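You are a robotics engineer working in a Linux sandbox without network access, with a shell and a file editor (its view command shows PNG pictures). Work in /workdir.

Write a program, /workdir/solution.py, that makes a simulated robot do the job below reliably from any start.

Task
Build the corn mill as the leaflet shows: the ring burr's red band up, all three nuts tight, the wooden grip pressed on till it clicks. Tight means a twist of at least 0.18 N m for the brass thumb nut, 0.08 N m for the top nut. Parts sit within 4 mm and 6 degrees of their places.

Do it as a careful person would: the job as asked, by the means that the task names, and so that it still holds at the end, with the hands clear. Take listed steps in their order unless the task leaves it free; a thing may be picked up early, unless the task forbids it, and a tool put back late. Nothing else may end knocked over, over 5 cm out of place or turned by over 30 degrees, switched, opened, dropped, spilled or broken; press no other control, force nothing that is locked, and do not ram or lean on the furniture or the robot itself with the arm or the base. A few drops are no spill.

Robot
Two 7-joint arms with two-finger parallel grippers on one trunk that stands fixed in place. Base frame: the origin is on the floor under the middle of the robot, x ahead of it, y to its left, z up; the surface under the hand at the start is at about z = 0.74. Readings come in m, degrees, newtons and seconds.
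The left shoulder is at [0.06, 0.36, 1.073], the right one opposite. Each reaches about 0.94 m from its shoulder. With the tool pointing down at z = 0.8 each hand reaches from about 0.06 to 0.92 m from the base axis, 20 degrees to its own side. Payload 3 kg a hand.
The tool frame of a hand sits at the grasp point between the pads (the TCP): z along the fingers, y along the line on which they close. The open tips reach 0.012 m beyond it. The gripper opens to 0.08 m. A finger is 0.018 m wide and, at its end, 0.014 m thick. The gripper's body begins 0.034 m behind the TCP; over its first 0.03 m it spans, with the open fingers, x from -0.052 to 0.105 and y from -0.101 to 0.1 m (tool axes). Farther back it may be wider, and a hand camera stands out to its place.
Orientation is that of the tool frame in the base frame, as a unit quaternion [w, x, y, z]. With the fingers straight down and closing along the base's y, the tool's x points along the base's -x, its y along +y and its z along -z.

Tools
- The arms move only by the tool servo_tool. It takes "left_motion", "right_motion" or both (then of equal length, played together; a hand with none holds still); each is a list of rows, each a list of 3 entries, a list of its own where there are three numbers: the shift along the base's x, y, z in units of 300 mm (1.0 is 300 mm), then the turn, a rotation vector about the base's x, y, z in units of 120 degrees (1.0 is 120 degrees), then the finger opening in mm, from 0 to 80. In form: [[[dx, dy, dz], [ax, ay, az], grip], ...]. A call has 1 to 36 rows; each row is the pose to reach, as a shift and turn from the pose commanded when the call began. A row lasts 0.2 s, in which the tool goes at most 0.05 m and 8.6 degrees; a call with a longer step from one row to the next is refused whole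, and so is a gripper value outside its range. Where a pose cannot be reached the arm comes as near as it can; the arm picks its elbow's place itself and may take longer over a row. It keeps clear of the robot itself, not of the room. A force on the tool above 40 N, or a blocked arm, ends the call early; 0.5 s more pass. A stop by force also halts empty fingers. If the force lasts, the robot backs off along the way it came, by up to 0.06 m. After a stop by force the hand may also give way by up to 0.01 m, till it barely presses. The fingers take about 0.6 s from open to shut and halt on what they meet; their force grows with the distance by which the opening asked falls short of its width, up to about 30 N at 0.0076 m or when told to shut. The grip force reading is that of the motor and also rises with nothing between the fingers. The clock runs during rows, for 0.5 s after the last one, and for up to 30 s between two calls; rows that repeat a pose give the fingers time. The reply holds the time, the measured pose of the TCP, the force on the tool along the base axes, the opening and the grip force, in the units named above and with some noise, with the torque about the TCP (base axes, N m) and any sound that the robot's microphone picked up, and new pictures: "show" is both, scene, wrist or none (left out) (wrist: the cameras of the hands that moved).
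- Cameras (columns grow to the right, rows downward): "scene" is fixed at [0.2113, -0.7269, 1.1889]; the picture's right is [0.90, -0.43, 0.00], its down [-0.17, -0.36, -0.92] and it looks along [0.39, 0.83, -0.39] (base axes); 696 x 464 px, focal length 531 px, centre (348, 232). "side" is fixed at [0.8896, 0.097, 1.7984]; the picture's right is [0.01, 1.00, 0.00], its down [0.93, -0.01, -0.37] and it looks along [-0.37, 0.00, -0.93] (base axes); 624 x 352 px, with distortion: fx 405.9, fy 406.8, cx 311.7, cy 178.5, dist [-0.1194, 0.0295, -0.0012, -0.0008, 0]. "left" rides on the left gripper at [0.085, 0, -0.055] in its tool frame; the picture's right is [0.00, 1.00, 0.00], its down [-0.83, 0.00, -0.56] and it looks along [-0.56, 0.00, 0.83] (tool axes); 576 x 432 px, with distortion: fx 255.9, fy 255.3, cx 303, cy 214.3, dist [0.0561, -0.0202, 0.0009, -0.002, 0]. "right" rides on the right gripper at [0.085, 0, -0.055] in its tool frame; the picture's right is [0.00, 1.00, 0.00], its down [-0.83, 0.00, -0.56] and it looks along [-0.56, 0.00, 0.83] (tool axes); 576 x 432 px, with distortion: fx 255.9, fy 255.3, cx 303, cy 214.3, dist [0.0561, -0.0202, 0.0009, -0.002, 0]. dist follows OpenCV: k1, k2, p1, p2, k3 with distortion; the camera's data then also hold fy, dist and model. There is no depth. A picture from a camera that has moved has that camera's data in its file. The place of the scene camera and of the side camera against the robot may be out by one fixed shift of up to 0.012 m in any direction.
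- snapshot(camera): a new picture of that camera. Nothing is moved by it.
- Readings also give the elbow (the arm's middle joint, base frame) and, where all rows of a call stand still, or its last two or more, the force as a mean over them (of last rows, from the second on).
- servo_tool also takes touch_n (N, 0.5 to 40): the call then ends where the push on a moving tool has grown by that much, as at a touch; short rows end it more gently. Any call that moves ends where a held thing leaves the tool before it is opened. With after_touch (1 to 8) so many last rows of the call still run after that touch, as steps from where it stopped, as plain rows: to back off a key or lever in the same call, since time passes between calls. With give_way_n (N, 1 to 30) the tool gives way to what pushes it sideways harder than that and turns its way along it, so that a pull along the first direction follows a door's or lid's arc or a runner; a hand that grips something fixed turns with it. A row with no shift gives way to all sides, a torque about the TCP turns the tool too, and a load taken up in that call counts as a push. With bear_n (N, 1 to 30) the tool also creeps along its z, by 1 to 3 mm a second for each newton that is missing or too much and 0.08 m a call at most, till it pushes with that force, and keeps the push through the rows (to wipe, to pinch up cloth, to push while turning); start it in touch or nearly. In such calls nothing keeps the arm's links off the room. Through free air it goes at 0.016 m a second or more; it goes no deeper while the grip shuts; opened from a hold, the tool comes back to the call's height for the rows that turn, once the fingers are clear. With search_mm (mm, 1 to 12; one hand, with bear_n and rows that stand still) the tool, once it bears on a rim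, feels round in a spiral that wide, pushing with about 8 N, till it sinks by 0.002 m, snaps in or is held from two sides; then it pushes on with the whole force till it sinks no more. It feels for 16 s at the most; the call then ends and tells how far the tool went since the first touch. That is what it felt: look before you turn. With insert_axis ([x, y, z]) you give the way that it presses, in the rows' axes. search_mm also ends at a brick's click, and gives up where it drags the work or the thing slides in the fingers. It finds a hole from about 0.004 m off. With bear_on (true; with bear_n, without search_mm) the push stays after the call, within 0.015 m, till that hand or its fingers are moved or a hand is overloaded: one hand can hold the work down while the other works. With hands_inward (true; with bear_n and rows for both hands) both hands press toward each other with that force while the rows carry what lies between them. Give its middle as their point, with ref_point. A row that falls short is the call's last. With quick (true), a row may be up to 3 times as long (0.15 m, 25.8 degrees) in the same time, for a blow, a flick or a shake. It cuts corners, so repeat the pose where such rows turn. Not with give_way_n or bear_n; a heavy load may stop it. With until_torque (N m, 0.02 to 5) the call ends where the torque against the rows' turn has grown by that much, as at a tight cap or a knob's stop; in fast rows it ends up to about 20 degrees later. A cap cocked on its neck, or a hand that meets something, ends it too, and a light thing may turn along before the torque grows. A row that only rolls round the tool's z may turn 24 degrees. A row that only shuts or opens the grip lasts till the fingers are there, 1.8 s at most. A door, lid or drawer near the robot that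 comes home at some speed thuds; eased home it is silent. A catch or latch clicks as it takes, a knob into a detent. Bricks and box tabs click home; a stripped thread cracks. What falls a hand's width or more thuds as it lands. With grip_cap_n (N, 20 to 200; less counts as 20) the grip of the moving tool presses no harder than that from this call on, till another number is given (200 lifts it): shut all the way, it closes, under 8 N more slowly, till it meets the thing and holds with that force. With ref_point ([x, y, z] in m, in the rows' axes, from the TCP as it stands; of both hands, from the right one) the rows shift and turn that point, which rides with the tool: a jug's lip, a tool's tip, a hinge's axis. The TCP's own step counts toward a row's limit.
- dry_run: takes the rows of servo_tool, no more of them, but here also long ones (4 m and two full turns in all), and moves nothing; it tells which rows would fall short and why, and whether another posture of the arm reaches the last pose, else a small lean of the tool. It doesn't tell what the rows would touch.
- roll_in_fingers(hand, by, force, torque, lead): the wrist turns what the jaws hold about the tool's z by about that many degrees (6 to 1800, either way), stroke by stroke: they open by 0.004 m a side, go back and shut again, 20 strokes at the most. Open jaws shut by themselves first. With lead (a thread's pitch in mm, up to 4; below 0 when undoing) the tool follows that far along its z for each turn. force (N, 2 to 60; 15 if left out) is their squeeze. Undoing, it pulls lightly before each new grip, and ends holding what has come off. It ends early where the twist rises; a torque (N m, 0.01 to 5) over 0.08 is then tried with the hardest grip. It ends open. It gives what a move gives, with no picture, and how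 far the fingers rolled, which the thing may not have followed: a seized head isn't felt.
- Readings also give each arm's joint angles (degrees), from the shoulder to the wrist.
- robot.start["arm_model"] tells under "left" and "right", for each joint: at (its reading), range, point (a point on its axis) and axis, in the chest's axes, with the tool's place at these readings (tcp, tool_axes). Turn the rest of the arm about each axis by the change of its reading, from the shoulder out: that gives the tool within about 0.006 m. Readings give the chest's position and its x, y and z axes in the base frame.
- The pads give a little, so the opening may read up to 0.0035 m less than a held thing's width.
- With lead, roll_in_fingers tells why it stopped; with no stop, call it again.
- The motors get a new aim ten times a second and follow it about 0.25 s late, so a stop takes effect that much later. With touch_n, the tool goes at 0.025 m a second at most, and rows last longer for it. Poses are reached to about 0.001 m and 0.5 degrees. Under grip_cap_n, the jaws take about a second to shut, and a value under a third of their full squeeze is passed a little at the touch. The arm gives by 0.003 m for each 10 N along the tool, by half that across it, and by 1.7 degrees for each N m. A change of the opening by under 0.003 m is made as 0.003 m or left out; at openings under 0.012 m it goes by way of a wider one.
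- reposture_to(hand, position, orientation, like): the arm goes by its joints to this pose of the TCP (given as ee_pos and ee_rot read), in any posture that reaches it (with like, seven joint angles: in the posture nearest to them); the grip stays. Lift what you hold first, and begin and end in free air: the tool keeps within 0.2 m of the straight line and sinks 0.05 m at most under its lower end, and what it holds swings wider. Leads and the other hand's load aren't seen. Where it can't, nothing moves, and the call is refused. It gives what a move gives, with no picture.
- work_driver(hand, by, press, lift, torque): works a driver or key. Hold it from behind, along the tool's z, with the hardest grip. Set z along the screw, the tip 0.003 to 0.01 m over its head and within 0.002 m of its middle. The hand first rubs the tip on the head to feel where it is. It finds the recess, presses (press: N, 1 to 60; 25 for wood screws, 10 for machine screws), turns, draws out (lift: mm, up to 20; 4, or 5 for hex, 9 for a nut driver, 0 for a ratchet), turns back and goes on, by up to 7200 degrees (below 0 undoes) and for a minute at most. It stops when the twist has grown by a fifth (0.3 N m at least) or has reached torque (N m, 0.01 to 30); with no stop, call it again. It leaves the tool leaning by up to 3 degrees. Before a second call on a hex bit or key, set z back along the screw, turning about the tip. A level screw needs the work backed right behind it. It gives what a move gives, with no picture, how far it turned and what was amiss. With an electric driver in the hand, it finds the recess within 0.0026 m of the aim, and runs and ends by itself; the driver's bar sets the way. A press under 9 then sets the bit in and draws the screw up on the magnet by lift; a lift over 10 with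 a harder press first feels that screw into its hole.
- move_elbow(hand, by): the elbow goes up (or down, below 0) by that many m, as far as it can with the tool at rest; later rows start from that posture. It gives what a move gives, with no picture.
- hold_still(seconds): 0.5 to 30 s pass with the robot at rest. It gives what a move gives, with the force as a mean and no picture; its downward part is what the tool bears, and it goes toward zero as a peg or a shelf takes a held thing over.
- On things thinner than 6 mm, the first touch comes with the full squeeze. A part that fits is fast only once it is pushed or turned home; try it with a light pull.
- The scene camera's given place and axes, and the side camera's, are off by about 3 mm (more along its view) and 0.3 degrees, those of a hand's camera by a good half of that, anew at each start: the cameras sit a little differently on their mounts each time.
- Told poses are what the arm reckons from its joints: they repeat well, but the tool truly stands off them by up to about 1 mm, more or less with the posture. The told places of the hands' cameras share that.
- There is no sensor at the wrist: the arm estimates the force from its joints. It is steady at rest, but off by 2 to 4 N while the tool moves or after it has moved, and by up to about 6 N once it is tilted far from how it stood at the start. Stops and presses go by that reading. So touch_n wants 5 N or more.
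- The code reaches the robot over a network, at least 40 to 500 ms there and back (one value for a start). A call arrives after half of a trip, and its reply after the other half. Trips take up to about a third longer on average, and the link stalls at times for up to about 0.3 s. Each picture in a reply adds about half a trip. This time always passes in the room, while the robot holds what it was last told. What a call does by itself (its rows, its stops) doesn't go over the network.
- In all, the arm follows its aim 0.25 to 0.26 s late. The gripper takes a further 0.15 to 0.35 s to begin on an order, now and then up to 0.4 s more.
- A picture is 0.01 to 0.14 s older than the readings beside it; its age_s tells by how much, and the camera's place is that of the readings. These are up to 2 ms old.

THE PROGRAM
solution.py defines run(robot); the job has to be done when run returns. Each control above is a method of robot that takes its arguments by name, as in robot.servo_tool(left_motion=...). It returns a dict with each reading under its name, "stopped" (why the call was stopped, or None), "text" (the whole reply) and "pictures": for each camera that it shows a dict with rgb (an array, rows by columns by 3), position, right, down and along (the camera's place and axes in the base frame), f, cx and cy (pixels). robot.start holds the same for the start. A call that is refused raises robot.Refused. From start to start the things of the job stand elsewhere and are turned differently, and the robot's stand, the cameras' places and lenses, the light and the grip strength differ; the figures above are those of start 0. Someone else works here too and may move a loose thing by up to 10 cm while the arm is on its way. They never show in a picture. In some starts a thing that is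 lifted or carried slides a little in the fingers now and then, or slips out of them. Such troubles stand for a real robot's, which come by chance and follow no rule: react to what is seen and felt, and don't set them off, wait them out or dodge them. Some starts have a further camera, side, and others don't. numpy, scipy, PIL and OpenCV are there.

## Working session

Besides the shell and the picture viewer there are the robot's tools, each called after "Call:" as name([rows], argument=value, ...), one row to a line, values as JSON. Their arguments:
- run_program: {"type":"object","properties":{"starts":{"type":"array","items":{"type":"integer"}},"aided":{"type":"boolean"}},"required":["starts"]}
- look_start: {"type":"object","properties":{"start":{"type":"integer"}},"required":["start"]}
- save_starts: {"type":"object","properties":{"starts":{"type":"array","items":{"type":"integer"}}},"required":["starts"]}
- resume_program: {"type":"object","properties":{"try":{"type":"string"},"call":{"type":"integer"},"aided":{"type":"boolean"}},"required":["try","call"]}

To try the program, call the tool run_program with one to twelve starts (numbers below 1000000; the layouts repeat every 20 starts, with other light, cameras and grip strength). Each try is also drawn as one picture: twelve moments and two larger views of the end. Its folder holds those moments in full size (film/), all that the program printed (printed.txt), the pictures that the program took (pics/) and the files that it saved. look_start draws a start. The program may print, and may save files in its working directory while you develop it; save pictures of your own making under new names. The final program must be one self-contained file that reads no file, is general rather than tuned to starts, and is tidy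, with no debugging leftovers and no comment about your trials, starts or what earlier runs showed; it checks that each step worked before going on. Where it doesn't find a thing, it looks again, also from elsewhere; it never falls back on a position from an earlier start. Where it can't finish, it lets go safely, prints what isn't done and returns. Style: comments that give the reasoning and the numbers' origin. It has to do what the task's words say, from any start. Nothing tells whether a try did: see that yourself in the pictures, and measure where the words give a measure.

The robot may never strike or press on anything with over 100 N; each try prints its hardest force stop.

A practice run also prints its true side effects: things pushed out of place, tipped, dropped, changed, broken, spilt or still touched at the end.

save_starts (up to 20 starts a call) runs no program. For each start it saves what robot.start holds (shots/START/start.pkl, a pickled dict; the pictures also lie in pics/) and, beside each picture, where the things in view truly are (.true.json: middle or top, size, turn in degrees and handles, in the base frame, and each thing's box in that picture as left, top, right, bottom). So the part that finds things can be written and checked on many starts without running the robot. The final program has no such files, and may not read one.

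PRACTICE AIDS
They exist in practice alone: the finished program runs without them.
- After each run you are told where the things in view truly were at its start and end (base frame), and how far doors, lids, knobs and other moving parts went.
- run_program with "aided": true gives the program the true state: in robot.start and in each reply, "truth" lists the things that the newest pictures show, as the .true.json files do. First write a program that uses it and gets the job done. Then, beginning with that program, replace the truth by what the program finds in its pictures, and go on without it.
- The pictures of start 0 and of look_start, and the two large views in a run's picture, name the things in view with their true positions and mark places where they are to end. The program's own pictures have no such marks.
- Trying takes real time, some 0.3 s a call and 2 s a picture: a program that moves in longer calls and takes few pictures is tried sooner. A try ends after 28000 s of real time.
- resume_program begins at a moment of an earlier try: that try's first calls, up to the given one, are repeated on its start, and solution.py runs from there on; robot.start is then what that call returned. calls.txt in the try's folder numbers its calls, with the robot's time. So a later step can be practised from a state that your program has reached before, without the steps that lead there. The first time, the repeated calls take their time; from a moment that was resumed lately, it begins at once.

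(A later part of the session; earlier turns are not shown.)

```bash
cd /workdir; cat src/f_eyes.py
```

```text
# ---------------------------------------------------------------- finding things

CELL = 5 * MM  # the maps of the table are made of such cells
CELLS = np.stack(np.meshgrid(np.arange(0, 1.3, CELL), np.arange(-1, 1, CELL), TABLE, indexing="ij"), -1)[:, :, 0]
FOUND = 0.3  # the support from which a fit counts; right fits get 0.45 to 0.85
SEATED = 0.4  # a part that sits askew on its seat still gets about 0.3
UPRIGHT = 12  # degrees; a small part that stands may seem to lean by 9
SURE = 0.55  # no wrong fit gets this much


def map_table(pictures):
    """Two maps: where some picture shows the commonest colour before the robot, and where any looks at all."""
    bare, viewed = np.zeros((2, *CELLS.shape[:2]), bool)
    for picture in pictures:
        pixels = picture.project(CELLS)
        seen = ((pixels > 0) & (pixels < picture.size - 1)).all(2)
        seen &= picture.sample(np.float32(picture.painted(picture.covers)), pixels) == 0
        tints = picture.sample(picture.tints, pixels)
        usual = np.median(tints[seen & (np.abs(CELLS[..., :2] - [0.55, 0]) < [0.2, 0.5]).all(2)], 0)
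        bare |= seen & (np.linalg.norm(tints - usual, axis=2) < 0.11)
        viewed |= seen
    return bare, viewed


def find_table(bare, viewed):
    """The low and high corner of the work top, which stands square to the robot: the best run of bare strips."""
    corners = np.array([[0.4, -0.45], [0.7, 0.45]])
    for axis in (1, 0):
        band = (CELLS[..., 1 - axis] > corners[0, 1 - axis]) & (CELLS[..., 1 - axis] < corners[1, 1 - axis])
        share = (bare & band).sum(1 - axis) / np.maximum((viewed & band).sum(1 - axis), 1)
        balance = np.r_[0, np.cumsum(share - 0.3)]
        end = np.argmax(balance - np.minimum.accumulate(balance))
        corners[:, axis] = CELLS[0, 0, axis] + CELL * np.array([np.argmin(balance[:end]), end - 1])
    return corners


def find_leaflet(bare, table):
    """Roughly where the leaflet stands: a patch of its size that is never seen bare, with bare table before it."""
    around = np.stack(np.meshgrid(*[np.arange(-60, 61) * CELL] * 2, 0, indexing="ij"), -1)[:, :, 0]
    allowed = (CELLS[..., 0] < table[1, 0] - 0.12) & ((CELLS[..., :2] > table[0]) & (CELLS[..., :2] < table[1])).all(2)
    matches = []
    for yaw in range(-135, -44, 3):  # it faces the robot, to be read
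        x, y, _ = np.moveaxis(apply(turn("z", -yaw), around) / MM, -1, 0)
        under, near = (abs(x) < 210) & (y > 0) & (y < 120), (abs(x) < 250) & (y > -40) & (y < 80)
        score = cv2.filter2D(np.float32(bare), -1, np.float32(np.where(under, -1, near))) * allowed
        matches.append((score.max(), yaw, tuple(CELLS.reshape(-1, 3)[score.argmax(), :2])))
    _, yaw, place = max(matches)
    return on_table(*place, yaw)


def likeness(tints, tint):
    """How like a tint others are, from 0 to 1. Glare and shade change a colour's depth far more than its hue."""
    depth = math.hypot(*tint)
    deeper, aside = np.moveaxis((tints - tint) @ np.array([[tint[0], -tint[1]], [tint[1], tint[0]]]) / depth, -1, 0)
    return np.exp(-0.5 * ((deeper / (0.13 + 0.3 * depth)) ** 2 + (aside / (0.1 + 0.08 * depth)) ** 2))


class Eyes:
    """The hands' cameras, and the places of the things as they show them."""

    def __init__(self, robot, arms, things):
        self.things = things
        self.table = None  # the low and high corner of the work top
        self.mounts = {}  # each camera's pose in its tool's axes
        for arm in arms:
            shot = robot.start["pictures"][arm.side]
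            told = moved(np.eye(4), shot["position"])
            told[:3, :3] = Rotation.from_matrix(np.array([shot["right"], shot["down"], shot["along"]]).T).as_matrix()
            self.mounts[arm] = inverse(arm.pose) @ told

    def calibrate(self, arm, shots):
        """A camera sits some mm off its told place. Its pictures of its own finger tips tell by how much."""
        pictures, pads = [Picture(shot, self.mounts[arm]) for shot in shots], pad_edges(arm.opening)
        sight = unit(pads.middle - pictures[0].eye)
        starts = [scan(pads, moved(np.eye(4), depth * MM * sight), pictures, 6, 0.5, axes=across(sight))
                  for depth in np.arange(-6, 6.1, 1.5)]
        found = max((fit(pads, start, pictures, (4, 4, 4, 0, 0, 0), prior=np.eye(4), reaches=(2, 1.5, 1.5))
                     for start in starts), key=support_of)
        self.mounts[arm] = inverse(found.pose) @ self.mounts[arm]

    @staticmethod
    def shoot(arm):
        """A picture is up to 0.14 s older than its readings, so the arm first has to be at rest."""
        arm.call("hold_still", seconds=0.5)
        return arm.call("snapshot", camera=arm.side)["pictures"][arm.side]

    def develop(self, arm, shot, pose):
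        return Picture(shot, pose @ self.mounts[arm], [(finger_shape(round(arm.opening)), pose)])

    def look(self, arm):
        shot = self.shoot(arm)
        return self.develop(arm, shot, arm.pose)

    def known(self, but=None):
        """(shape, pose) of the things whose places are known."""
        return [(t.shape, t.pose) for t in self.things if t is not but and not t.root.lost]

    def covers(self, thing, pose):
        """The other things that are near enough to hide a part of this one."""
        return [(shape, at) for shape, at in self.known(thing)
                if gap(at, pose) < shape.radius + thing.shape.radius + 0.15]

    @staticmethod
    def colour_match(thing, pose, pictures, covers):
        """How well the best third of a thing has its colour, from 0.3 to 1; glare may wash out the rest."""
        if thing.tint is None:
            return 1.0
        inside = apply(pose, thing.shape.inside)
        seen = [(picture, inside[picture.shows(inside, covers)]) for picture in pictures]
        tints = [picture.sample(picture.tints, picture.project(points)) for picture, points in seen if len(points)]
        share = np.percentile(likeness(np.vstack(tints), thing.tint), 70) if tints else 0.0
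        return math.sqrt(0.1 + 0.9 * share)

    def measure(self, thing, pose, pictures, reach, yaws=(0,)):
        """Fits a thing that stands on the table within `reach` mm of a pose."""
        shape, covers = thing.shape, self.covers(thing, pose)
        probes = apply(pose, shape.inside[::1 + len(shape.inside) // 150])
        views = [picture.shows(probes, covers).mean() / picture.pixel_size(probes.mean(0)) for picture in pictures]
        pictures = [pictures[index] for index in np.argsort(views)[::-1][:3] if views[index] > 0.3 * max(views)]
        ends = (0, 180) if np.ptp(yaws) > 180 else (0,)  # the crank's two ends look much alike from afar
        while pictures:
            pose = scan(shape, pose, pictures[:2], reach, reach / 6, yaws, covers)
            if reach / 6 * MM < 2 * pictures[0].pixel_size(probes.mean(0)):  # from 2 pixels off, the fit takes over
                break
            reach, yaws = reach / 3, np.linspace(-1, 1, 5) * np.ptp(yaws) / len(yaws) if len(yaws) > 1 else (0,)
        middle = apply(pose, shape.middle)
        fits = [fit(shape, spun(pose, yaw, middle), pictures, (5, 5, 0, 0, 0, 5 * thing.oriented), covers,
                    frame=moved(np.eye(4), middle)) for yaw in ends]
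        found = max(fits, key=support_of)
        found.support *= self.colour_match(thing, found.pose, pictures, covers)
        return found

    def spots(self, thing, pictures):
        """Where the pictures show the thing's colour together with sharp edges, the likeliest places first."""
        found = []
        for picture in pictures:
            on_top = ((picture.ground[..., :2] > self.table[0]) & (picture.ground[..., :2] < self.table[1])).all(2)
            mask = cv2.erode(np.uint8(on_top), np.ones((7, 7))) * ~picture.painted(self.known() + picture.covers)
            size = thing.shape.radius / (picture.eye[2] - TABLE) * picture.lens[0, 0]
            sharp = np.clip(picture.ridges.max(0) / 128 - 0.6, 0, 1)  # without the grain
            colour, edges = (cv2.GaussianBlur(cv2.resize(image * mask, None, fx=0.25, fy=0.25,
                                                         interpolation=cv2.INTER_AREA), (0, 0), 0.4 * size / 4)
                             for image in (likeness(picture.tints, thing.tint), sharp))
            weight = (colour + 0.1) * np.sqrt(edges * size)
            peaks = np.argwhere((weight == ndimage.maximum_filter(weight, size / 4 + 2)) & (weight > 0.15))
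            if len(peaks):
                height = min(thing.shape.high - thing.shape.low) / 2 if thing.fell else thing.shape.middle[2]
                places = picture.on_plane(peaks[:, ::-1] * 4 + 1.5, TABLE + height)
                strayed = np.linalg.norm(places - thing.pose[:3, 3], axis=1) if thing.fell else 0  # few roll far
                found += zip(weight[tuple(peaks.T)] / (1 + strayed / 0.5), places)
        kept = []
        for _, place in sorted(found, key=lambda spot: -spot[0]):
            if all(np.linalg.norm(place - other) > 0.4 * thing.shape.radius + 5 * MM for other in kept):
                kept.append(place)
        return kept

    def settle(self, thing, pose):
        """Takes a pose for a lost thing's, unless another thing stands there."""
        for shape, at in self.known():
            # What fell leans on its neighbours, and may have pushed the light ones away.
            overlap = 1 * MM if not thing.fell else FAR if shape.radius < 0.1 else 4 * MM
            if apart(thing.shape, pose, shape, at) < -overlap or gap(pose, at) < 12 * MM:
                return
        thing.pose, thing.lost = pose, False

    def search(self, wanted, pictures):
        """Seeks lost things that stand upright. A sure match is taken at once; doubtful ones compete at the end."""
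        matches = []
        for thing in (thing for thing in wanted if not thing.fell):
            shape = thing.shape
            yaws = np.arange(0, thing.symmetry, 7.5) if thing.symmetry else (0,)
            for place in self.spots(thing, pictures)[:6]:
                pose = moved(np.eye(4), place - shape.middle)
                found = self.measure(thing, pose, pictures, 0.4 * shape.radius / MM + 6, yaws)
                if found.support > FOUND and found.points > 12:
                    matches.append((found, thing))
                    if found.support > SURE:
                        self.settle(thing, found.pose)
                if not thing.lost:
                    break
        for found, thing in sorted(matches, key=lambda match: -match[0].support):
            if thing.lost:
                self.settle(thing, found.pose)

    def merit(self, thing, found, pictures):
        """Rates a fit of a fallen part. Several parts have much the same edges either way up, so more has to count."""
        pose = found.pose
        sunk = max(0.0, -thing.shape.height(pose) / MM - 2.5)
        merit = found.support + 0.06 * (lean_of(pose) < UPRIGHT) - 0.03 * sunk
        if thing.shape is RING:
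            facing = [RED_BAND[~RING.hides(RED_BAND, apply(inverse(pose), picture.eye), -0.1 * MM)]
                      for picture in pictures]
            reds = [picture.sample(picture.tints, picture.project(apply(pose, points)))[:, 0]
                    for picture, points in zip(pictures, facing) if len(points)]
            merit += 0.5 * np.clip(np.percentile(np.hstack([0, *reds]), 75), 0, 0.3)  # 0 on steel, 0.3 on the band
        if thing.shape is SPINDLE:
            collar = fit(COLLAR, pose, pictures, (1, 1, 3, 0, 0, 0), [(SHAFT, pose)], reaches=(3, 2, 1.5))
            merit += 0.3 * (collar.support - 0.25)  # 0.1 without a collar, 0.4 with one
        return merit

    def examine(self, thing, place, pictures):
        """Seeks a round part near a place, however it lies there. The pictures are from different sides."""
        shape, covers, fits = thing.shape, self.covers(thing, on_table(*place[:2])), []
        radius = shape.radius / MM
        step = min(radius / 7, np.median(shape.high - shape.low) / MM / 4, 6)
        sight = unit(pictures[0].eye - place)
        for lean in range(0, 181, 20):
            yaws = np.arange(0, 360, np.degrees(2 * step / radius)) if lean % 180 else (0,)
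            pose = scan(shape, shape.laid(turn("y", lean), place), pictures[:1], 0.8 * radius, step, yaws, covers)
            # If it is propped on something, it is nearer to the first camera than it seemed.
            pose = scan(shape, moved(pose, 12 * MM * sight), pictures, 15, step, covers=covers,
                        axes=[sight, across(sight)[0]])
            fits.append(shake(shape, pose, pictures, step, covers))
        best = max(fits, key=lambda each: self.merit(thing, each, pictures)).pose
        ends = (best, best @ shift(z=shape.high[2] / MM) @ turn("x", 180))
        fits += [shake(shape, pose, pictures, step / 2, covers) for pose in ends]
        found = max(fits, key=lambda each: self.merit(thing, each, pictures))
        if self.merit(thing, found, pictures) * self.colour_match(thing, found.pose, pictures, covers) > FOUND + 0.05:
            on_top = shape.height(found.pose) < 5 * MM
            stands = on_top and lean_of(found.pose) < UPRIGHT
            attitude = np.eye(4) if stands else found.pose
            self.settle(thing, shape.laid(attitude, apply(found.pose, shape.middle)) if on_top else found.pose)
            thing.fell = thing.lost or not stands

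    def confirm(self, thing, picture):
        """Measures a thing on the table anew. If it isn't where it was, the rest of the picture is searched."""
        yaws = np.degrees(np.linspace(-4, 4, 5) * MM / thing.shape.radius) if thing.oriented else (0,)
        found = self.measure(thing, thing.pose, [picture], 9, yaws)
        if found.support < SURE:  # a long thing that was shifted along its length still half fits its old place
            found = max(found, self.measure(thing, thing.pose, [picture], 36, 3 * np.array(yaws)), key=support_of)
        thing.lost = found.support < FOUND
        if thing.lost:
            self.search([thing], [picture])
        else:
            thing.pose = found.pose

    def review(self, picture, but):
        """Confirms the other things that stand on the table near the camera and in plain view."""
        for thing in self.things:
            if thing is not but and thing.tint and thing.base is None and not thing.lost:
                points, covers = apply(thing.pose, thing.shape.inside), self.covers(thing, thing.pose)
                if gap(thing.pose, picture.pose) < 0.3 and picture.shows(points, covers).mean() > 0.8:
                    self.confirm(thing, picture)

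    def refit(self, thing, picture, spread, start=None, **options):
        """Fits a thing near its pose (see `fit`)."""
        pose = thing.pose
        return fit(thing.shape, pose if start is None else start, [picture], spread, self.covers(thing, pose),
                   **{"prior": pose, **options})

    def measure_mill(self, body, picture):
        """The body's height is left a little free, to take up what the arm's own reckoning is out by."""
        if len(Outline(picture, body.shape, body.pose, self.covers(body, body.pose))) < 70:
            return  # from close by, the hopper may hide nearly all of it
        self.confirm(body, picture)
        if body.lost:
            raise Trouble("the mill isn't where it was")
        level = on_table(*body.pose[:2, 3], yaw_of(body.pose))
        body.pose = self.refit(body, picture, (3, 3, 0.7, 0, 0, 2), body.pose, prior=level, reaches=(2, 1.5)).pose

    def measure_pin(self, pin, picture):
        """Leans the spindle or a post about its foot, till its top is where the picture shows it, if it does.

        The spindle does lean, by up to 3 mm. And what is measured right beside the fingers is hardly put out by the
        camera's errors.
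        """
        pose = pin.pose
        shifted = scan(pin.shape, pose, [picture], 3.5, 0.7, covers=self.covers(pin, pose))
        x, y, _ = np.degrees((inverse(pose) @ shifted)[:3, 3] / (0.85 * pin.shape.high[2]))
        found = self.refit(pin, picture, (0.3, 0.3, 0, 1, 1, 0), pose @ turn("x", -y) @ turn("y", x),
                           reaches=(2, 1.5, 1.5))
        shows = found.support > FOUND and found.points > 12
        if shows:
            pin.pose = found.pose
        return shows

    def measure_load(self, part, picture):
        """How the held part sits in the fingers. It can slide down the pads and swing about the line between them."""
        pose, tool, fits = part.pose, part.base.pose, []
        level, middle = moved(turn("z", yaw_of(tool)), tool[:3, 3]), apply(pose, part.shape.middle)
        for sag in range(0, 25, 6):
            prior = raised(pose, -sag)
            start = scan(part.shape, prior, [picture], 4.5, 0.75, axes=across(unit(middle - picture.eye)))
            fits.append(self.refit(part, picture, (1.2, 0.7, 4, 1, 4, part.oriented), start, frame=level, prior=prior))
        found = max(fits, key=evidence_of)
        if np.linalg.norm(apply(found.pose, part.shape.middle) - middle) < 2 * MM:
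            # It hasn't slid. Then its depth is known better from where it stood than from its size in the picture.
            found = self.refit(part, picture, (0.5, 0.5, 0.5, 0.5, 2, 0.5 * part.oriented), found.pose, frame=level,
                               reaches=(2, 1.5))
        if found.support < FOUND:
            raise Trouble(f"the {part.name} doesn't show in the fingers as it should")
        part.pose = found.pose

    def measure_rise(self, part, picture, way):
        """Seeks a part all along the way (a vector) that it may be short of its seat, and gives the best fit."""
        pose, fits = part.pose, []
        axes = unit(np.array([way, np.cross(way, pose[:3, 3] - picture.eye)]))
        spread = (1, 1, 2, 1.5, 1.5, part.oriented) if way[2] > np.hypot(*way[:2]) else (1, 2, 1, 1, 1, 1)
        for share in np.linspace(0, 1, 2 + int(np.linalg.norm(way) / (7 * MM))):
            start = moved(pose, share * way)
            start = scan(part.shape, start, [picture], 4, 1, covers=self.covers(part, pose), axes=axes)
            fits.append(self.refit(part, picture, spread, start, prior=start, reaches=(3, 2, 1.5)))
            if fits[-1].support > SURE and fits[-1].points > 25:
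                break
        return max(fits, key=lambda found: found.support * min(found.points, 25))

    def measure_crank(self, crank, picture):
        """Tells whether the crank shows. It may point any way about the spindle, and droops by some degrees."""
        pose = moved(turn("y", 3.5), crank.pose[:3, 3])
        covers = self.covers(crank, pose)
        start = scan(crank.shape, pose, [picture], 1.5, 1.5, np.arange(0, 360, 2), covers, pivot=pose[:3, 3])
        found = self.refit(crank, picture, (0.7, 0.7, 0.5, 1, 1, 3), start, prior=start)
        # Its hub alone, with some 40 points, fits whichever way it points.
        shows = found.support > SEATED and found.points > 100
        if shows:
            crank.pose = found.pose
        return shows
```

```bash
cd /workdir; cat src/h_job.py
```

```text
# ---------------------------------------------------------------- the job

def hold(width, z, x=0, y=0, yaw=0, tilt=0, cost=0.0, spare=0.0):
    return Hold(width, shift(x, y, z) @ hand_down(yaw, tilt), cost, spare)


def small_part(name, shape, tint, width, z):
    """A small round part. Right beside the mill, the leaflet or the arms' columns, the hand has to lean to take it."""
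    holds = [hold(width, z, tilt=tilt, cost=cost) for tilt, cost in ((0, 0), (20, 2.5), (-20, 4), (35, 4.5), (10, 5))]
    return Thing(name, shape, tint, 0, holds, waists=[(width, 0, z - 5)])


def presses(top, xs=(0,), y=0, yaws=(90,)):
    """The shut finger tips aim 2.5 mm under a part's top, which presses with 5 to 10 N: enough to slide it."""
    return [hold(0, top - 2.5 + reach, x, y, yaw, tilt, cost=abs(x) / 25 + abs(tilt) / 10)
            for x in xs for yaw in yaws for tilt, reach in ((0, 12), (-20, 14.3), (30, 14.9))]


@dataclass
class Seat:
    """Where a part goes: down along the axis of a pin. Heights are in mm, in the pin's axes."""
    pin: Thing
    entry: float  # where the part first meets the pin
    height: float  # where it comes to rest
    short: float = 0  # the hand would hit the mill on the last mm, so the part is let go this much higher
    slack: float = 3  # how far off its seat it may seem


class Job(Porter):
    """The steps of the leaflet."""

    def __init__(self, robot):
        self.leaflet, self.wall = Thing("leaflet", LEAFLET, symmetry=360), Thing("wall", WALL)
        body = Thing("mill body", BODY, (0.34, -0.28), 360)
        self.posts = [Thing("post", POST, base=body, offset=shift(x, 0, 85)) for x in (-POST_X, POST_X)]
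        # The drawer is held near its front, with the palm leaning away from the body.
        self.drawer = Thing("drawer", DRAWER, (0.27, -0.42), 360, [
            hold(55.4, 22, y=y, yaw=yaw, tilt=tilt, cost=(y - 25 + abs(abs(tilt) - 15)) / 20)
            for y in (25, 40) for yaw, tilt in ((90, -15), (-90, 15), (-90, 25), (90, -10))],
            presses(36, y=-3, yaws=(0, 180)))
        # The thin spindle can cling to a pad and lean with it by some 10 mm, so the fingers open wide for it.
        self.block = Thing("peg block", PEG_BLOCK, (0.24, -0.35), 90, slides=[hold(7.8, 121, spare=30)])  # its handle
        self.block_home = None
        # The spindle's hexagon stands square to its block, so its turn is known but for 30 degrees.
        self.spindle = Thing("spindle", SPINDLE, (0.03, -0.04), 30, [hold(7.8, 115, spare=30)],
                             waists=[(7.8, 0, z) for z in (55, 75, 38, 95, 115)], base=self.block, offset=IN_STAND)
        # Burrs and hopper go far down the spindle. With the hand tilted, that passes between the palm and the camera.
        self.cone = Thing("cone burr", CONE, (0.01, -0.02), 0, [hold(22.1, 30, tilt=t) for t in (48, 45, 42, 0)],
                          waists=[(22.1, 0, 26)])
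        self.ring = Thing("ring burr", RING, (0.03, -0.04), 0, [hold(53.5, 28, tilt=t) for t in (45, 42, 0)],
                          waists=[(53.5, 0, 18), (53.5, 0, 10)])
        self.hopper = Thing("hopper", HOPPER, (0.52, -0.45), 0,
                            [hold(3.6, 53, y=y, tilt=tilt) for y in (47.2, -47.2) for tilt in (40, 0)],
                            waists=[(3.6, 47.2, 53), (3.6, -47.2, 53), (63, 0, 2)])
        self.bridge = Thing("bridge", BRIDGE, (-0.22, -0.21), 180,
                            [hold(21.8, 14, x, cost=abs(x) / 8) for x in (0, 32, -32)], presses(12, (20, -20, 45, -45)))
        self.thumb_nuts = [small_part("thumb nut", THUMB_NUT, (0.28, -0.97), 24.7, 17) for _ in self.posts]
        self.spacer = small_part("spacer", SPACER, (0.04, -0.09), 18.2, 17)
        self.crank = Thing("crank", CRANK, (0.86, -0.13), 360, [hold(15.3, 13.5, x=32, yaw=yaw) for yaw in (0, 180)],
                           presses(10, (32,), yaws=(90, -90)))
        self.peg = Thing("crank's peg", PEG, base=self.crank, offset=shift(CRANK_ARM))
        self.top_nut = small_part("top nut", TOP_NUT, (0.04, -0.05), 25, 19)
        self.grip = small_part("grip", GRIP, (0.26, -0.39), 26.8, 30)
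        # The large and striking things are sought first.
        super().__init__(robot, [self.leaflet, self.wall, body, *self.posts, self.drawer, self.block, self.spindle,
                                 self.hopper, self.bridge, self.crank, *self.thumb_nuts, self.grip, self.ring,
                                 self.cone, self.spacer, self.top_nut], body)

    def steps(self):
        body, spindle, stack = self.mill, self.spindle, self.stack
        yield "find the parts", self.find_all
        yield "put the drawer in", self.insert_drawer
        yield "push the drawer home", self.push_drawer
        yield "put the peg block back", self.return_block
        yield "fit the spindle", partial(stack, spindle, Seat(body, 65, 50, slack=5))
        # Seen from straight above, the small cone's height shows only roughly.
        yield "fit the cone burr", partial(stack, self.cone, Seat(spindle, 143, 18, short=12, slack=12))
        yield "fit the ring burr", partial(stack, self.ring, Seat(body, 193, 67, short=9))
        yield "fit the hopper", partial(stack, self.hopper, Seat(body, 193, 87))
        yield "fit the bridge", partial(stack, self.bridge, Seat(body, 161, 138, short=11), Seat(spindle, 143, 116))
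        for nut, post in zip(self.thumb_nuts, self.posts):
            yield "put a thumb nut on", partial(stack, nut, Seat(post, 76, 71, slack=4))
            yield "tighten that thumb nut", partial(self.tighten_thumb_nut, nut)
        yield "fit the spacer", partial(stack, self.spacer, Seat(spindle, 143, 100))
        yield "fit the crank", partial(stack, self.crank, Seat(spindle, 143, 120))
        yield "put the top nut on", partial(stack, self.top_nut, Seat(spindle, 143, 136.5, slack=4))
        yield "tighten the top nut", self.tighten_top_nut
        yield "point the crank along the bridge", self.point_crank
        yield "put the grip on", partial(stack, self.grip, Seat(self.peg, 21.3, 13, slack=4))
        yield "press the grip home", self.press_grip

    def find_all(self):
        if self.wall.lost:
            self.survey(self.leaflet, self.wall)
        for thing in self.missing():
            self.find(thing)
        self.block_home = self.block.pose

    def return_block(self):
        """If the block had to make way for the drawer, it goes back while the spindle still gives a hold."""
        for _ in range(3):
            self.find(self.block)
            if not self.slid[self.block] or gap(self.block.pose, self.block_home) < 25 * MM:
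                return
            if plan := self.plan_slide(self.block, [self.block_home[:2, 3]]):
                self.clear(plan.pick.blockers, plan.pick.sweep, [self.block])
                self.slide(self.block, plan)
        raise Trouble("the peg block isn't back in its place")

    # -------- the drawer

    def drawer_at(self, y, z=14.0):
        """A pose of the drawer before or in the body. Home is at y = -58; its runners are at z = 14."""
        return self.mill.pose @ shift(0, y, z)

    def check_drawer(self, picture, y):
        """Measures the drawer, which should be in as far as y. Tells by how many mm it isn't."""
        self.eyes.measure_mill(self.mill, picture)
        self.drawer.pose = self.drawer_at(y + 4)
        found = self.eyes.measure_rise(self.drawer, picture, self.mill.pose[:3, 1] * (-140 - y) * MM)
        if found.support < FOUND:
            raise Trouble("the drawer doesn't show in its opening")
        self.drawer.pose = found.pose
        return y - self.drawer.offset[1, 3] / MM

    def insert_drawer(self):
        """Held by its sides, the drawer goes in by 40 mm before the palm nears the body; there it lies safely."""
        drawer = self.drawer
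        arm, _ = self.fetch(drawer, [self.drawer_at(-172, 70), self.drawer_at(-172), self.drawer_at(-108)], [np.eye(4)])
        picture = self.eyes.look(arm)
        self.eyes.measure_mill(self.mill, picture)
        self.eyes.review(picture, self.mill)
        for z in (15.3, 14, 16.5):  # the opening is 2.7 mm higher than the drawer
            arm.put(self.drawer_at(-164, 24), 5, touch_n=TOUCH)
            self.aim(arm, self.mill)
            arm.sink(self.drawer_at(-164, z))
            arm.advance(self.drawer_at(-115, z) @ inverse(drawer.offset))
            if gap(drawer.pose, self.drawer_at(-115, z)) < 8 * MM:
                break
            arm.put(self.drawer_at(-164, z), 5)
        else:
            raise Trouble("the drawer doesn't go into its opening")
        arm.let_go(self.mill)
        drawer.pose = self.drawer_at(-115)
        arm.move(raised(arm.pose, 45), 15)

    def push_drawer(self):
        """The fingers push the front on both sides of the knob; they touch it with the tool 24 mm before the drawer."""
        start = self.drawer.offset[1, 3] / MM - 40
        stations = [(start, 90), (start, 38), (-80, 38)]
        hands = [hand_down(yaw, tilt) for yaw, tilt in ((90, -15), (-90, 15), (-90, 25), (90, -10))]
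        options = self.planner.options(self.arms, [[self.drawer_at(*at) @ hand for at in stations] for hand in hands],
                                       30, ignore=[self.drawer])
        if not options:
            raise Trouble("no hand gets at the drawer's front")
        arm, hand = options[0].arm, hands[options[0].number]
        self.planner.start(options[0])
        arm.set_grip(30)
        self.eyes.measure_mill(self.mill, self.eyes.look(arm))
        if arm.advance(self.drawer_at(start, 38) @ hand) > 3:
            arm.move(self.drawer_at(start, 90) @ hand)
            self.check_drawer(self.eyes.look(arm), -115)
            raise Trouble("the hand met something before the drawer")
        if arm.advance(self.drawer_at(-88, 38) @ hand) < 3:  # the last mm go slowly, so that it comes home gently
            arm.move(self.drawer_at(-79, 38) @ hand, 1.5, touch_n=TOUCH)
        arm.move(moved(arm.pose, -15 * MM * self.mill.pose[:3, 1]))
        arm.move(self.drawer_at(-110, 90) @ hand)
        self.drawer.pose = self.drawer_at(-58)
        if self.check_drawer(self.eyes.look(arm), -58) > 2.5:
            raise Trouble("the drawer isn't home")

    # -------- parts that go onto a pin

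    def aim(self, arm, pin):
        """Measures the mill, the held part and the pin in one picture, so that the camera's errors cancel."""
        picture = self.eyes.look(arm)
        self.eyes.measure_mill(self.mill, picture)
        self.eyes.measure_load(arm.held, picture)
        if pin is self.peg:
            self.eyes.measure_crank(self.crank, picture)
        elif pin is not self.mill and not self.eyes.measure_pin(pin, picture):
            # The part hides the pin's top. For a look, the hand steps aside with a bar, and back with a round part.
            hand, side = hand_shape(round(arm.opening)), arm.pose[:3, 1]
            steps = [side, -side] if arm.held.symmetry else [np.cross(side, UP)]
            arm.move(max((moved(arm.pose, 25 * MM * step) for step in steps),
                         key=lambda tool: self.planner.room(hand, tool)), touch_n=TOUCH)
            self.eyes.measure_pin(pin, self.eyes.look(arm))

    def turn_in_crank(self, arm, seat):
        """The crank's hexagon has some 15 degrees of play each way, so few tries meet the spindle's."""
        for yaw in (0, 30, 15, -15):
            axis = moved(seat.pin.pose, np.r_[(self.crank.pose - seat.pin.pose @ shift(z=131))[:2, 3], 0])
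            arm.put(axis @ shift(z=132) @ turn("z", yaw), 5)
            if arm.sink(axis @ shift(z=seat.height - 1) @ turn("z", yaw)):
                arm.put(spun(self.crank.pose, -yaw, self.crank.pose[:3, 3]), 5)
                return True
            arm.move(raised(arm.pose, 2))
        return False

    def thread(self, arm, seats, twist):
        """Takes the held part from above a pin down to its seat."""
        part = arm.held
        self.aim(arm, seats[0].pin)
        for seat in seats:
            def at(height, seat=seat):
                return seat.pin.pose @ shift(z=height) @ twist

            if arm.put(at(seat.entry + 4), 5, touch_n=TOUCH + 2):
                raise Trouble(f"the {part.name} met something over the mill")
            arm.put(between(part.pose, at(seat.entry + 4), 0.5))  # the joints stick a little, and then overshoot
            if part is self.crank:
                done = arm.lower(at(132)) and self.turn_in_crank(arm, seat)
            else:
                done = arm.lower(at(seat.height + (seat.short or -1)))
            if not done:
                raise Trouble(f"the {part.name} doesn't go down")

    def check_seat(self, arm, part, seat):
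        """Sees that a part sits where it should: from where the hand is, and in doubt from other sides."""
        fits = []
        for count in range(3):
            picture = self.view(part.pose[:3, 3], 0.2, (10, -10)) if count else self.eyes.look(arm)
            if picture:
                self.eyes.measure_mill(self.mill, picture)
                self.eyes.measure_pin(self.spindle, picture)
                fits.append(self.eyes.measure_rise(part, picture, UP * (seat.entry - seat.height) * MM))
                if fits[-1].support > SEATED and fits[-1].pose[2, 3] - part.pose[2, 3] < seat.slack * MM:
                    return
        found = max(fits, key=support_of)
        if found.support < FOUND:
            part.lose()
            raise Trouble(f"the {part.name} doesn't show on the mill")
        part.pose = found.pose
        raise Trouble(f"the {part.name} hangs over its seat")

    @staticmethod
    def retreat(arm):
        arm.move(raised(arm.pose, max(45, (FINGERS_ABOVE_MILL - arm.pose[2, 3]) / MM)), 15)

    def stack(self, part, seat, *before):
        """Fits a part onto a pin; `before` is another pin that it has to pass first."""
        seats = [*before, seat]
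        way = [each.pin.pose @ shift(z=z) for each in seats for z in (each.entry + 4, each.height + each.short)]
        arm, twist = self.fetch(part, [raised(way[0], 21), *way], part.turns)
        with suppress(Slip):  # what slips out over its pin may well land on its seat
            self.thread(arm, seats, twist)
        arm.held = None
        arm.set_grip(arm.release)
        part.ride_on(seat.pin)
        part.offset = shift(z=seat.height)
        if part is self.bridge:
            part.offset = part.offset @ twist
        if part is self.crank:
            part.offset = part.offset @ turn("y", 4)  # it droops till its end lies on the thumb nut
        self.retreat(arm)
        self.check_seat(arm, part, seat)

    # -------- nuts and grip

    def reach(self, part, sweep=0):
        """Takes upright open fingers round a part on the mill, with room to roll clockwise by so many degrees."""
        plan = cheapest(self.picks(part, part.holds[0], self.arms,
                                   lambda tool: [tool @ turn("z", roll) for roll in range(30, sweep + 1, 30)]))
        if plan is None:
            raise Trouble(f"no hand gets at the {part.name} on the mill")
        self.surround(part, plan)
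        return plan.pick.arm, plan.hold

    def centre_on(self, arm, nut, hold):
        """Sees how far down a nut is, and centres the open fingers on it. Gives its height on its pin in mm."""
        picture = self.eyes.look(arm)
        self.eyes.measure_mill(self.mill, picture)
        found = self.eyes.measure_rise(nut, picture, -UP * 4 * MM)
        if found.support < FOUND:
            raise Trouble(f"the {nut.name} doesn't show between the fingers")
        nut.offset = shift(z=(inverse(nut.base.pose) @ found.pose)[2, 3] / MM)
        arm.move(moved(hand_down(yaw_of(arm.pose) + 180), found.pose[:3, 3] + UP * hold.tool[2, 3]))
        return nut.offset[2, 3] / MM

    def tighten_thumb_nut(self, nut):
        """Six turns of 1 mm take it down to the bridge. The wrist's twist is a rough reading, hence 0.25 N m."""
        arm, hold = self.reach(nut, 150)
        for _ in range(7):
            text = arm.call("roll_in_fingers", hand=arm.side, by=720, force=30, lead=1.0, torque=0.25)["text"]
            arm.set_grip(hold.opening)
            slips_at = re.search(r"slip, at about ([\d.]+)", text)
            firm = "rose to the torque" in text or slips_at and float(slips_at[1]) > 0.2
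            if self.centre_on(arm, nut, hold) < 67.5 and firm:
                nut.offset = shift(z=65)
                self.retreat(arm)
                return
        raise Trouble("the thumb nut doesn't get tight")

    @staticmethod
    def stroke(arm, degrees, press=0.0):
        """Shuts, turns the top nut clockwise and opens again, pressing it down by so many mm of the arm's give."""
        arm.set_grip(0)
        arm.nudge(-UP * press)
        arm.roll(degrees, sink=bool(press) * degrees / 360)
        arm.nudge(UP * press)
        arm.set_grip(36)
        arm.roll(-degrees)

    def hard_stroke(self, arm):
        """A stroke of 50 degrees with 25 N down and 16 N toward the mill's front, where its base is longest.

        The fingers close along the sideways push, as they couldn't hold both by friction, and lean with it. Either
        force brakes the spindle by about 0.003 N m a newton. Tells that brake's twist.
        """
        front = -self.mill.pose[:3, 1]
        lead = (yaw_of(arm.pose) - yaw_of(self.mill.pose) - 25) % 180
        arm.roll(lead)
        arm.servo([(np.zeros(3), 3 * np.cross(UP, front))])
        free = arm.force
        arm.set_grip(0)
        arm.press(-25 * UP, free)
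        arm.press(-25 * UP + 16 * front, free)
        with suppress(Trouble):  # a stop by force only leaves the brake weak
            arm.roll(50, 6, sink=1.7)  # the pads creep down the nut meanwhile
        brake = 0.003 * (arm.force - free) @ (UP - front)
        arm.press(-15 * UP, free)
        arm.press(np.zeros(3), free)
        arm.set_grip(36)
        arm.roll(-lead - 50)
        return brake

    def crank_bearing(self, arm):
        """Degrees from the mill's x to the crank. The nut hides it when it points away, so the hand rolls to see."""
        for roll in (0, 120, 240):
            arm.roll(roll)
            shows = self.eyes.measure_crank(self.crank, self.eyes.look(arm))
            arm.roll(-roll)
            if shows:
                return yaw_of(inverse(self.mill.pose) @ self.crank.pose)
        raise Trouble("the crank doesn't show on the spindle")

    def tighten_top_nut(self):
        """The spindle turns freely, and the crank's hexagon slips under 0.08 N m; but pressed, the spindle is braked
        in its bearings. The nut is as tight as that brake is strong once it takes the crank along."""
        nut = self.top_nut
        arm, hold = self.reach(nut, 240)
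        height, bearing = self.centre_on(arm, nut, hold), self.crank_bearing(arm)
        for _ in range(12):  # six turns of 1 mm take it down to the crank, at 130 mm
            for _ in range(3 if height > 133.5 else 1):
                self.stroke(arm, 240, 3.5)
            height, before, bearing = self.centre_on(arm, nut, hold), bearing, self.crank_bearing(arm)
            if abs(wrap(bearing - before)) > 30 and height < 133.5:
                break
        proofs = 0
        for _ in range(8):  # the brake's strength wavers, and the nut keeps the best of it
            brake = self.hard_stroke(arm)
            height, before, bearing = self.centre_on(arm, nut, hold), bearing, self.crank_bearing(arm)
            proofs += brake > 0.1 and wrap(before - bearing) > 15 and height < 133.5
            if proofs == 3:
                nut.offset = shift(z=130)
                return self.retreat(arm)
        raise Trouble("the top nut doesn't get tight")

    def point_crank(self):
        """Turned on by its nut, the crank goes back over the thumb nut, which bears it when the grip is pressed on."""
        arm, hold = self.reach(self.top_nut, 240)
        for _ in range(10):
            self.centre_on(arm, self.top_nut, hold)
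            bearing = self.crank_bearing(arm)
            if abs(bearing) < 2:  # 2.7 mm at the peg
                self.top_nut.offset = shift(z=130)
                return self.retreat(arm)
            left = bearing % 360
            self.stroke(arm, min(240, left - 15 if left > 40 else left))
        raise Trouble("the crank doesn't stop over the thumb nut")

    def press_grip(self):
        """It snaps on at 15 to 18 N; at 30 N the fingers would slide on it."""
        arm, hold = self.reach(self.grip)
        free, arm.clicked = arm.push, False
        arm.set_grip(0)
        for force in (22, 28):
            arm.stay(15, bear_n=force)
            if arm.clicked:
                break
        arm.unload(free)
        arm.set_grip(hold.release)
        self.retreat(arm)
        if not arm.clicked:
            raise Trouble("the grip didn't click")
        self.grip.offset = shift(z=10)
        self.check_seat(arm, self.grip, Seat(self.peg, 21.3, 10))

    # -------- the whole

    def attempt(self, step):
        """Does a step, and after trouble tries it again. Gives the last trouble if it stays undone."""
        trouble = None
        self.tries.clear()
        for _ in range(8):
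            try:
                if trouble:
                    self.recover()
                    for thing in self.things:  # no way is safe till these are found
                        if thing.pose is not None and (thing is self.mill or thing.fell):
                            self.find(thing)
                step()
                return None
            except Trouble as newest:
                trouble = newest
                print(f"Trouble: {trouble}.")
        return trouble

    def clear_hands(self):
        """Whatever went before, the hands let go and leave. A part that finds no place is lowered till it rests."""
        for _ in range(3):
            with suppress(Trouble):
                self.recover()
        for arm in self.arms:
            with suppress(Trouble):
                if arm.held:
                    arm.sink(raised(arm.held.pose, -arm.held.shape.height(arm.held.pose) / MM))
                    arm.let_go()
                    self.retreat(arm)
                self.planner.park(arm)


def run(robot):
    job = Job(robot)
    steps = list(job.steps())
    for number, (name, step) in enumerate(steps):
        if trouble := job.attempt(step):
            print(f"Stopped, as {trouble}. Not done: {', '.join(name for name, _ in steps[number:])}.")
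            break
    else:
        print("The mill is built.")
    job.clear_hands()
```

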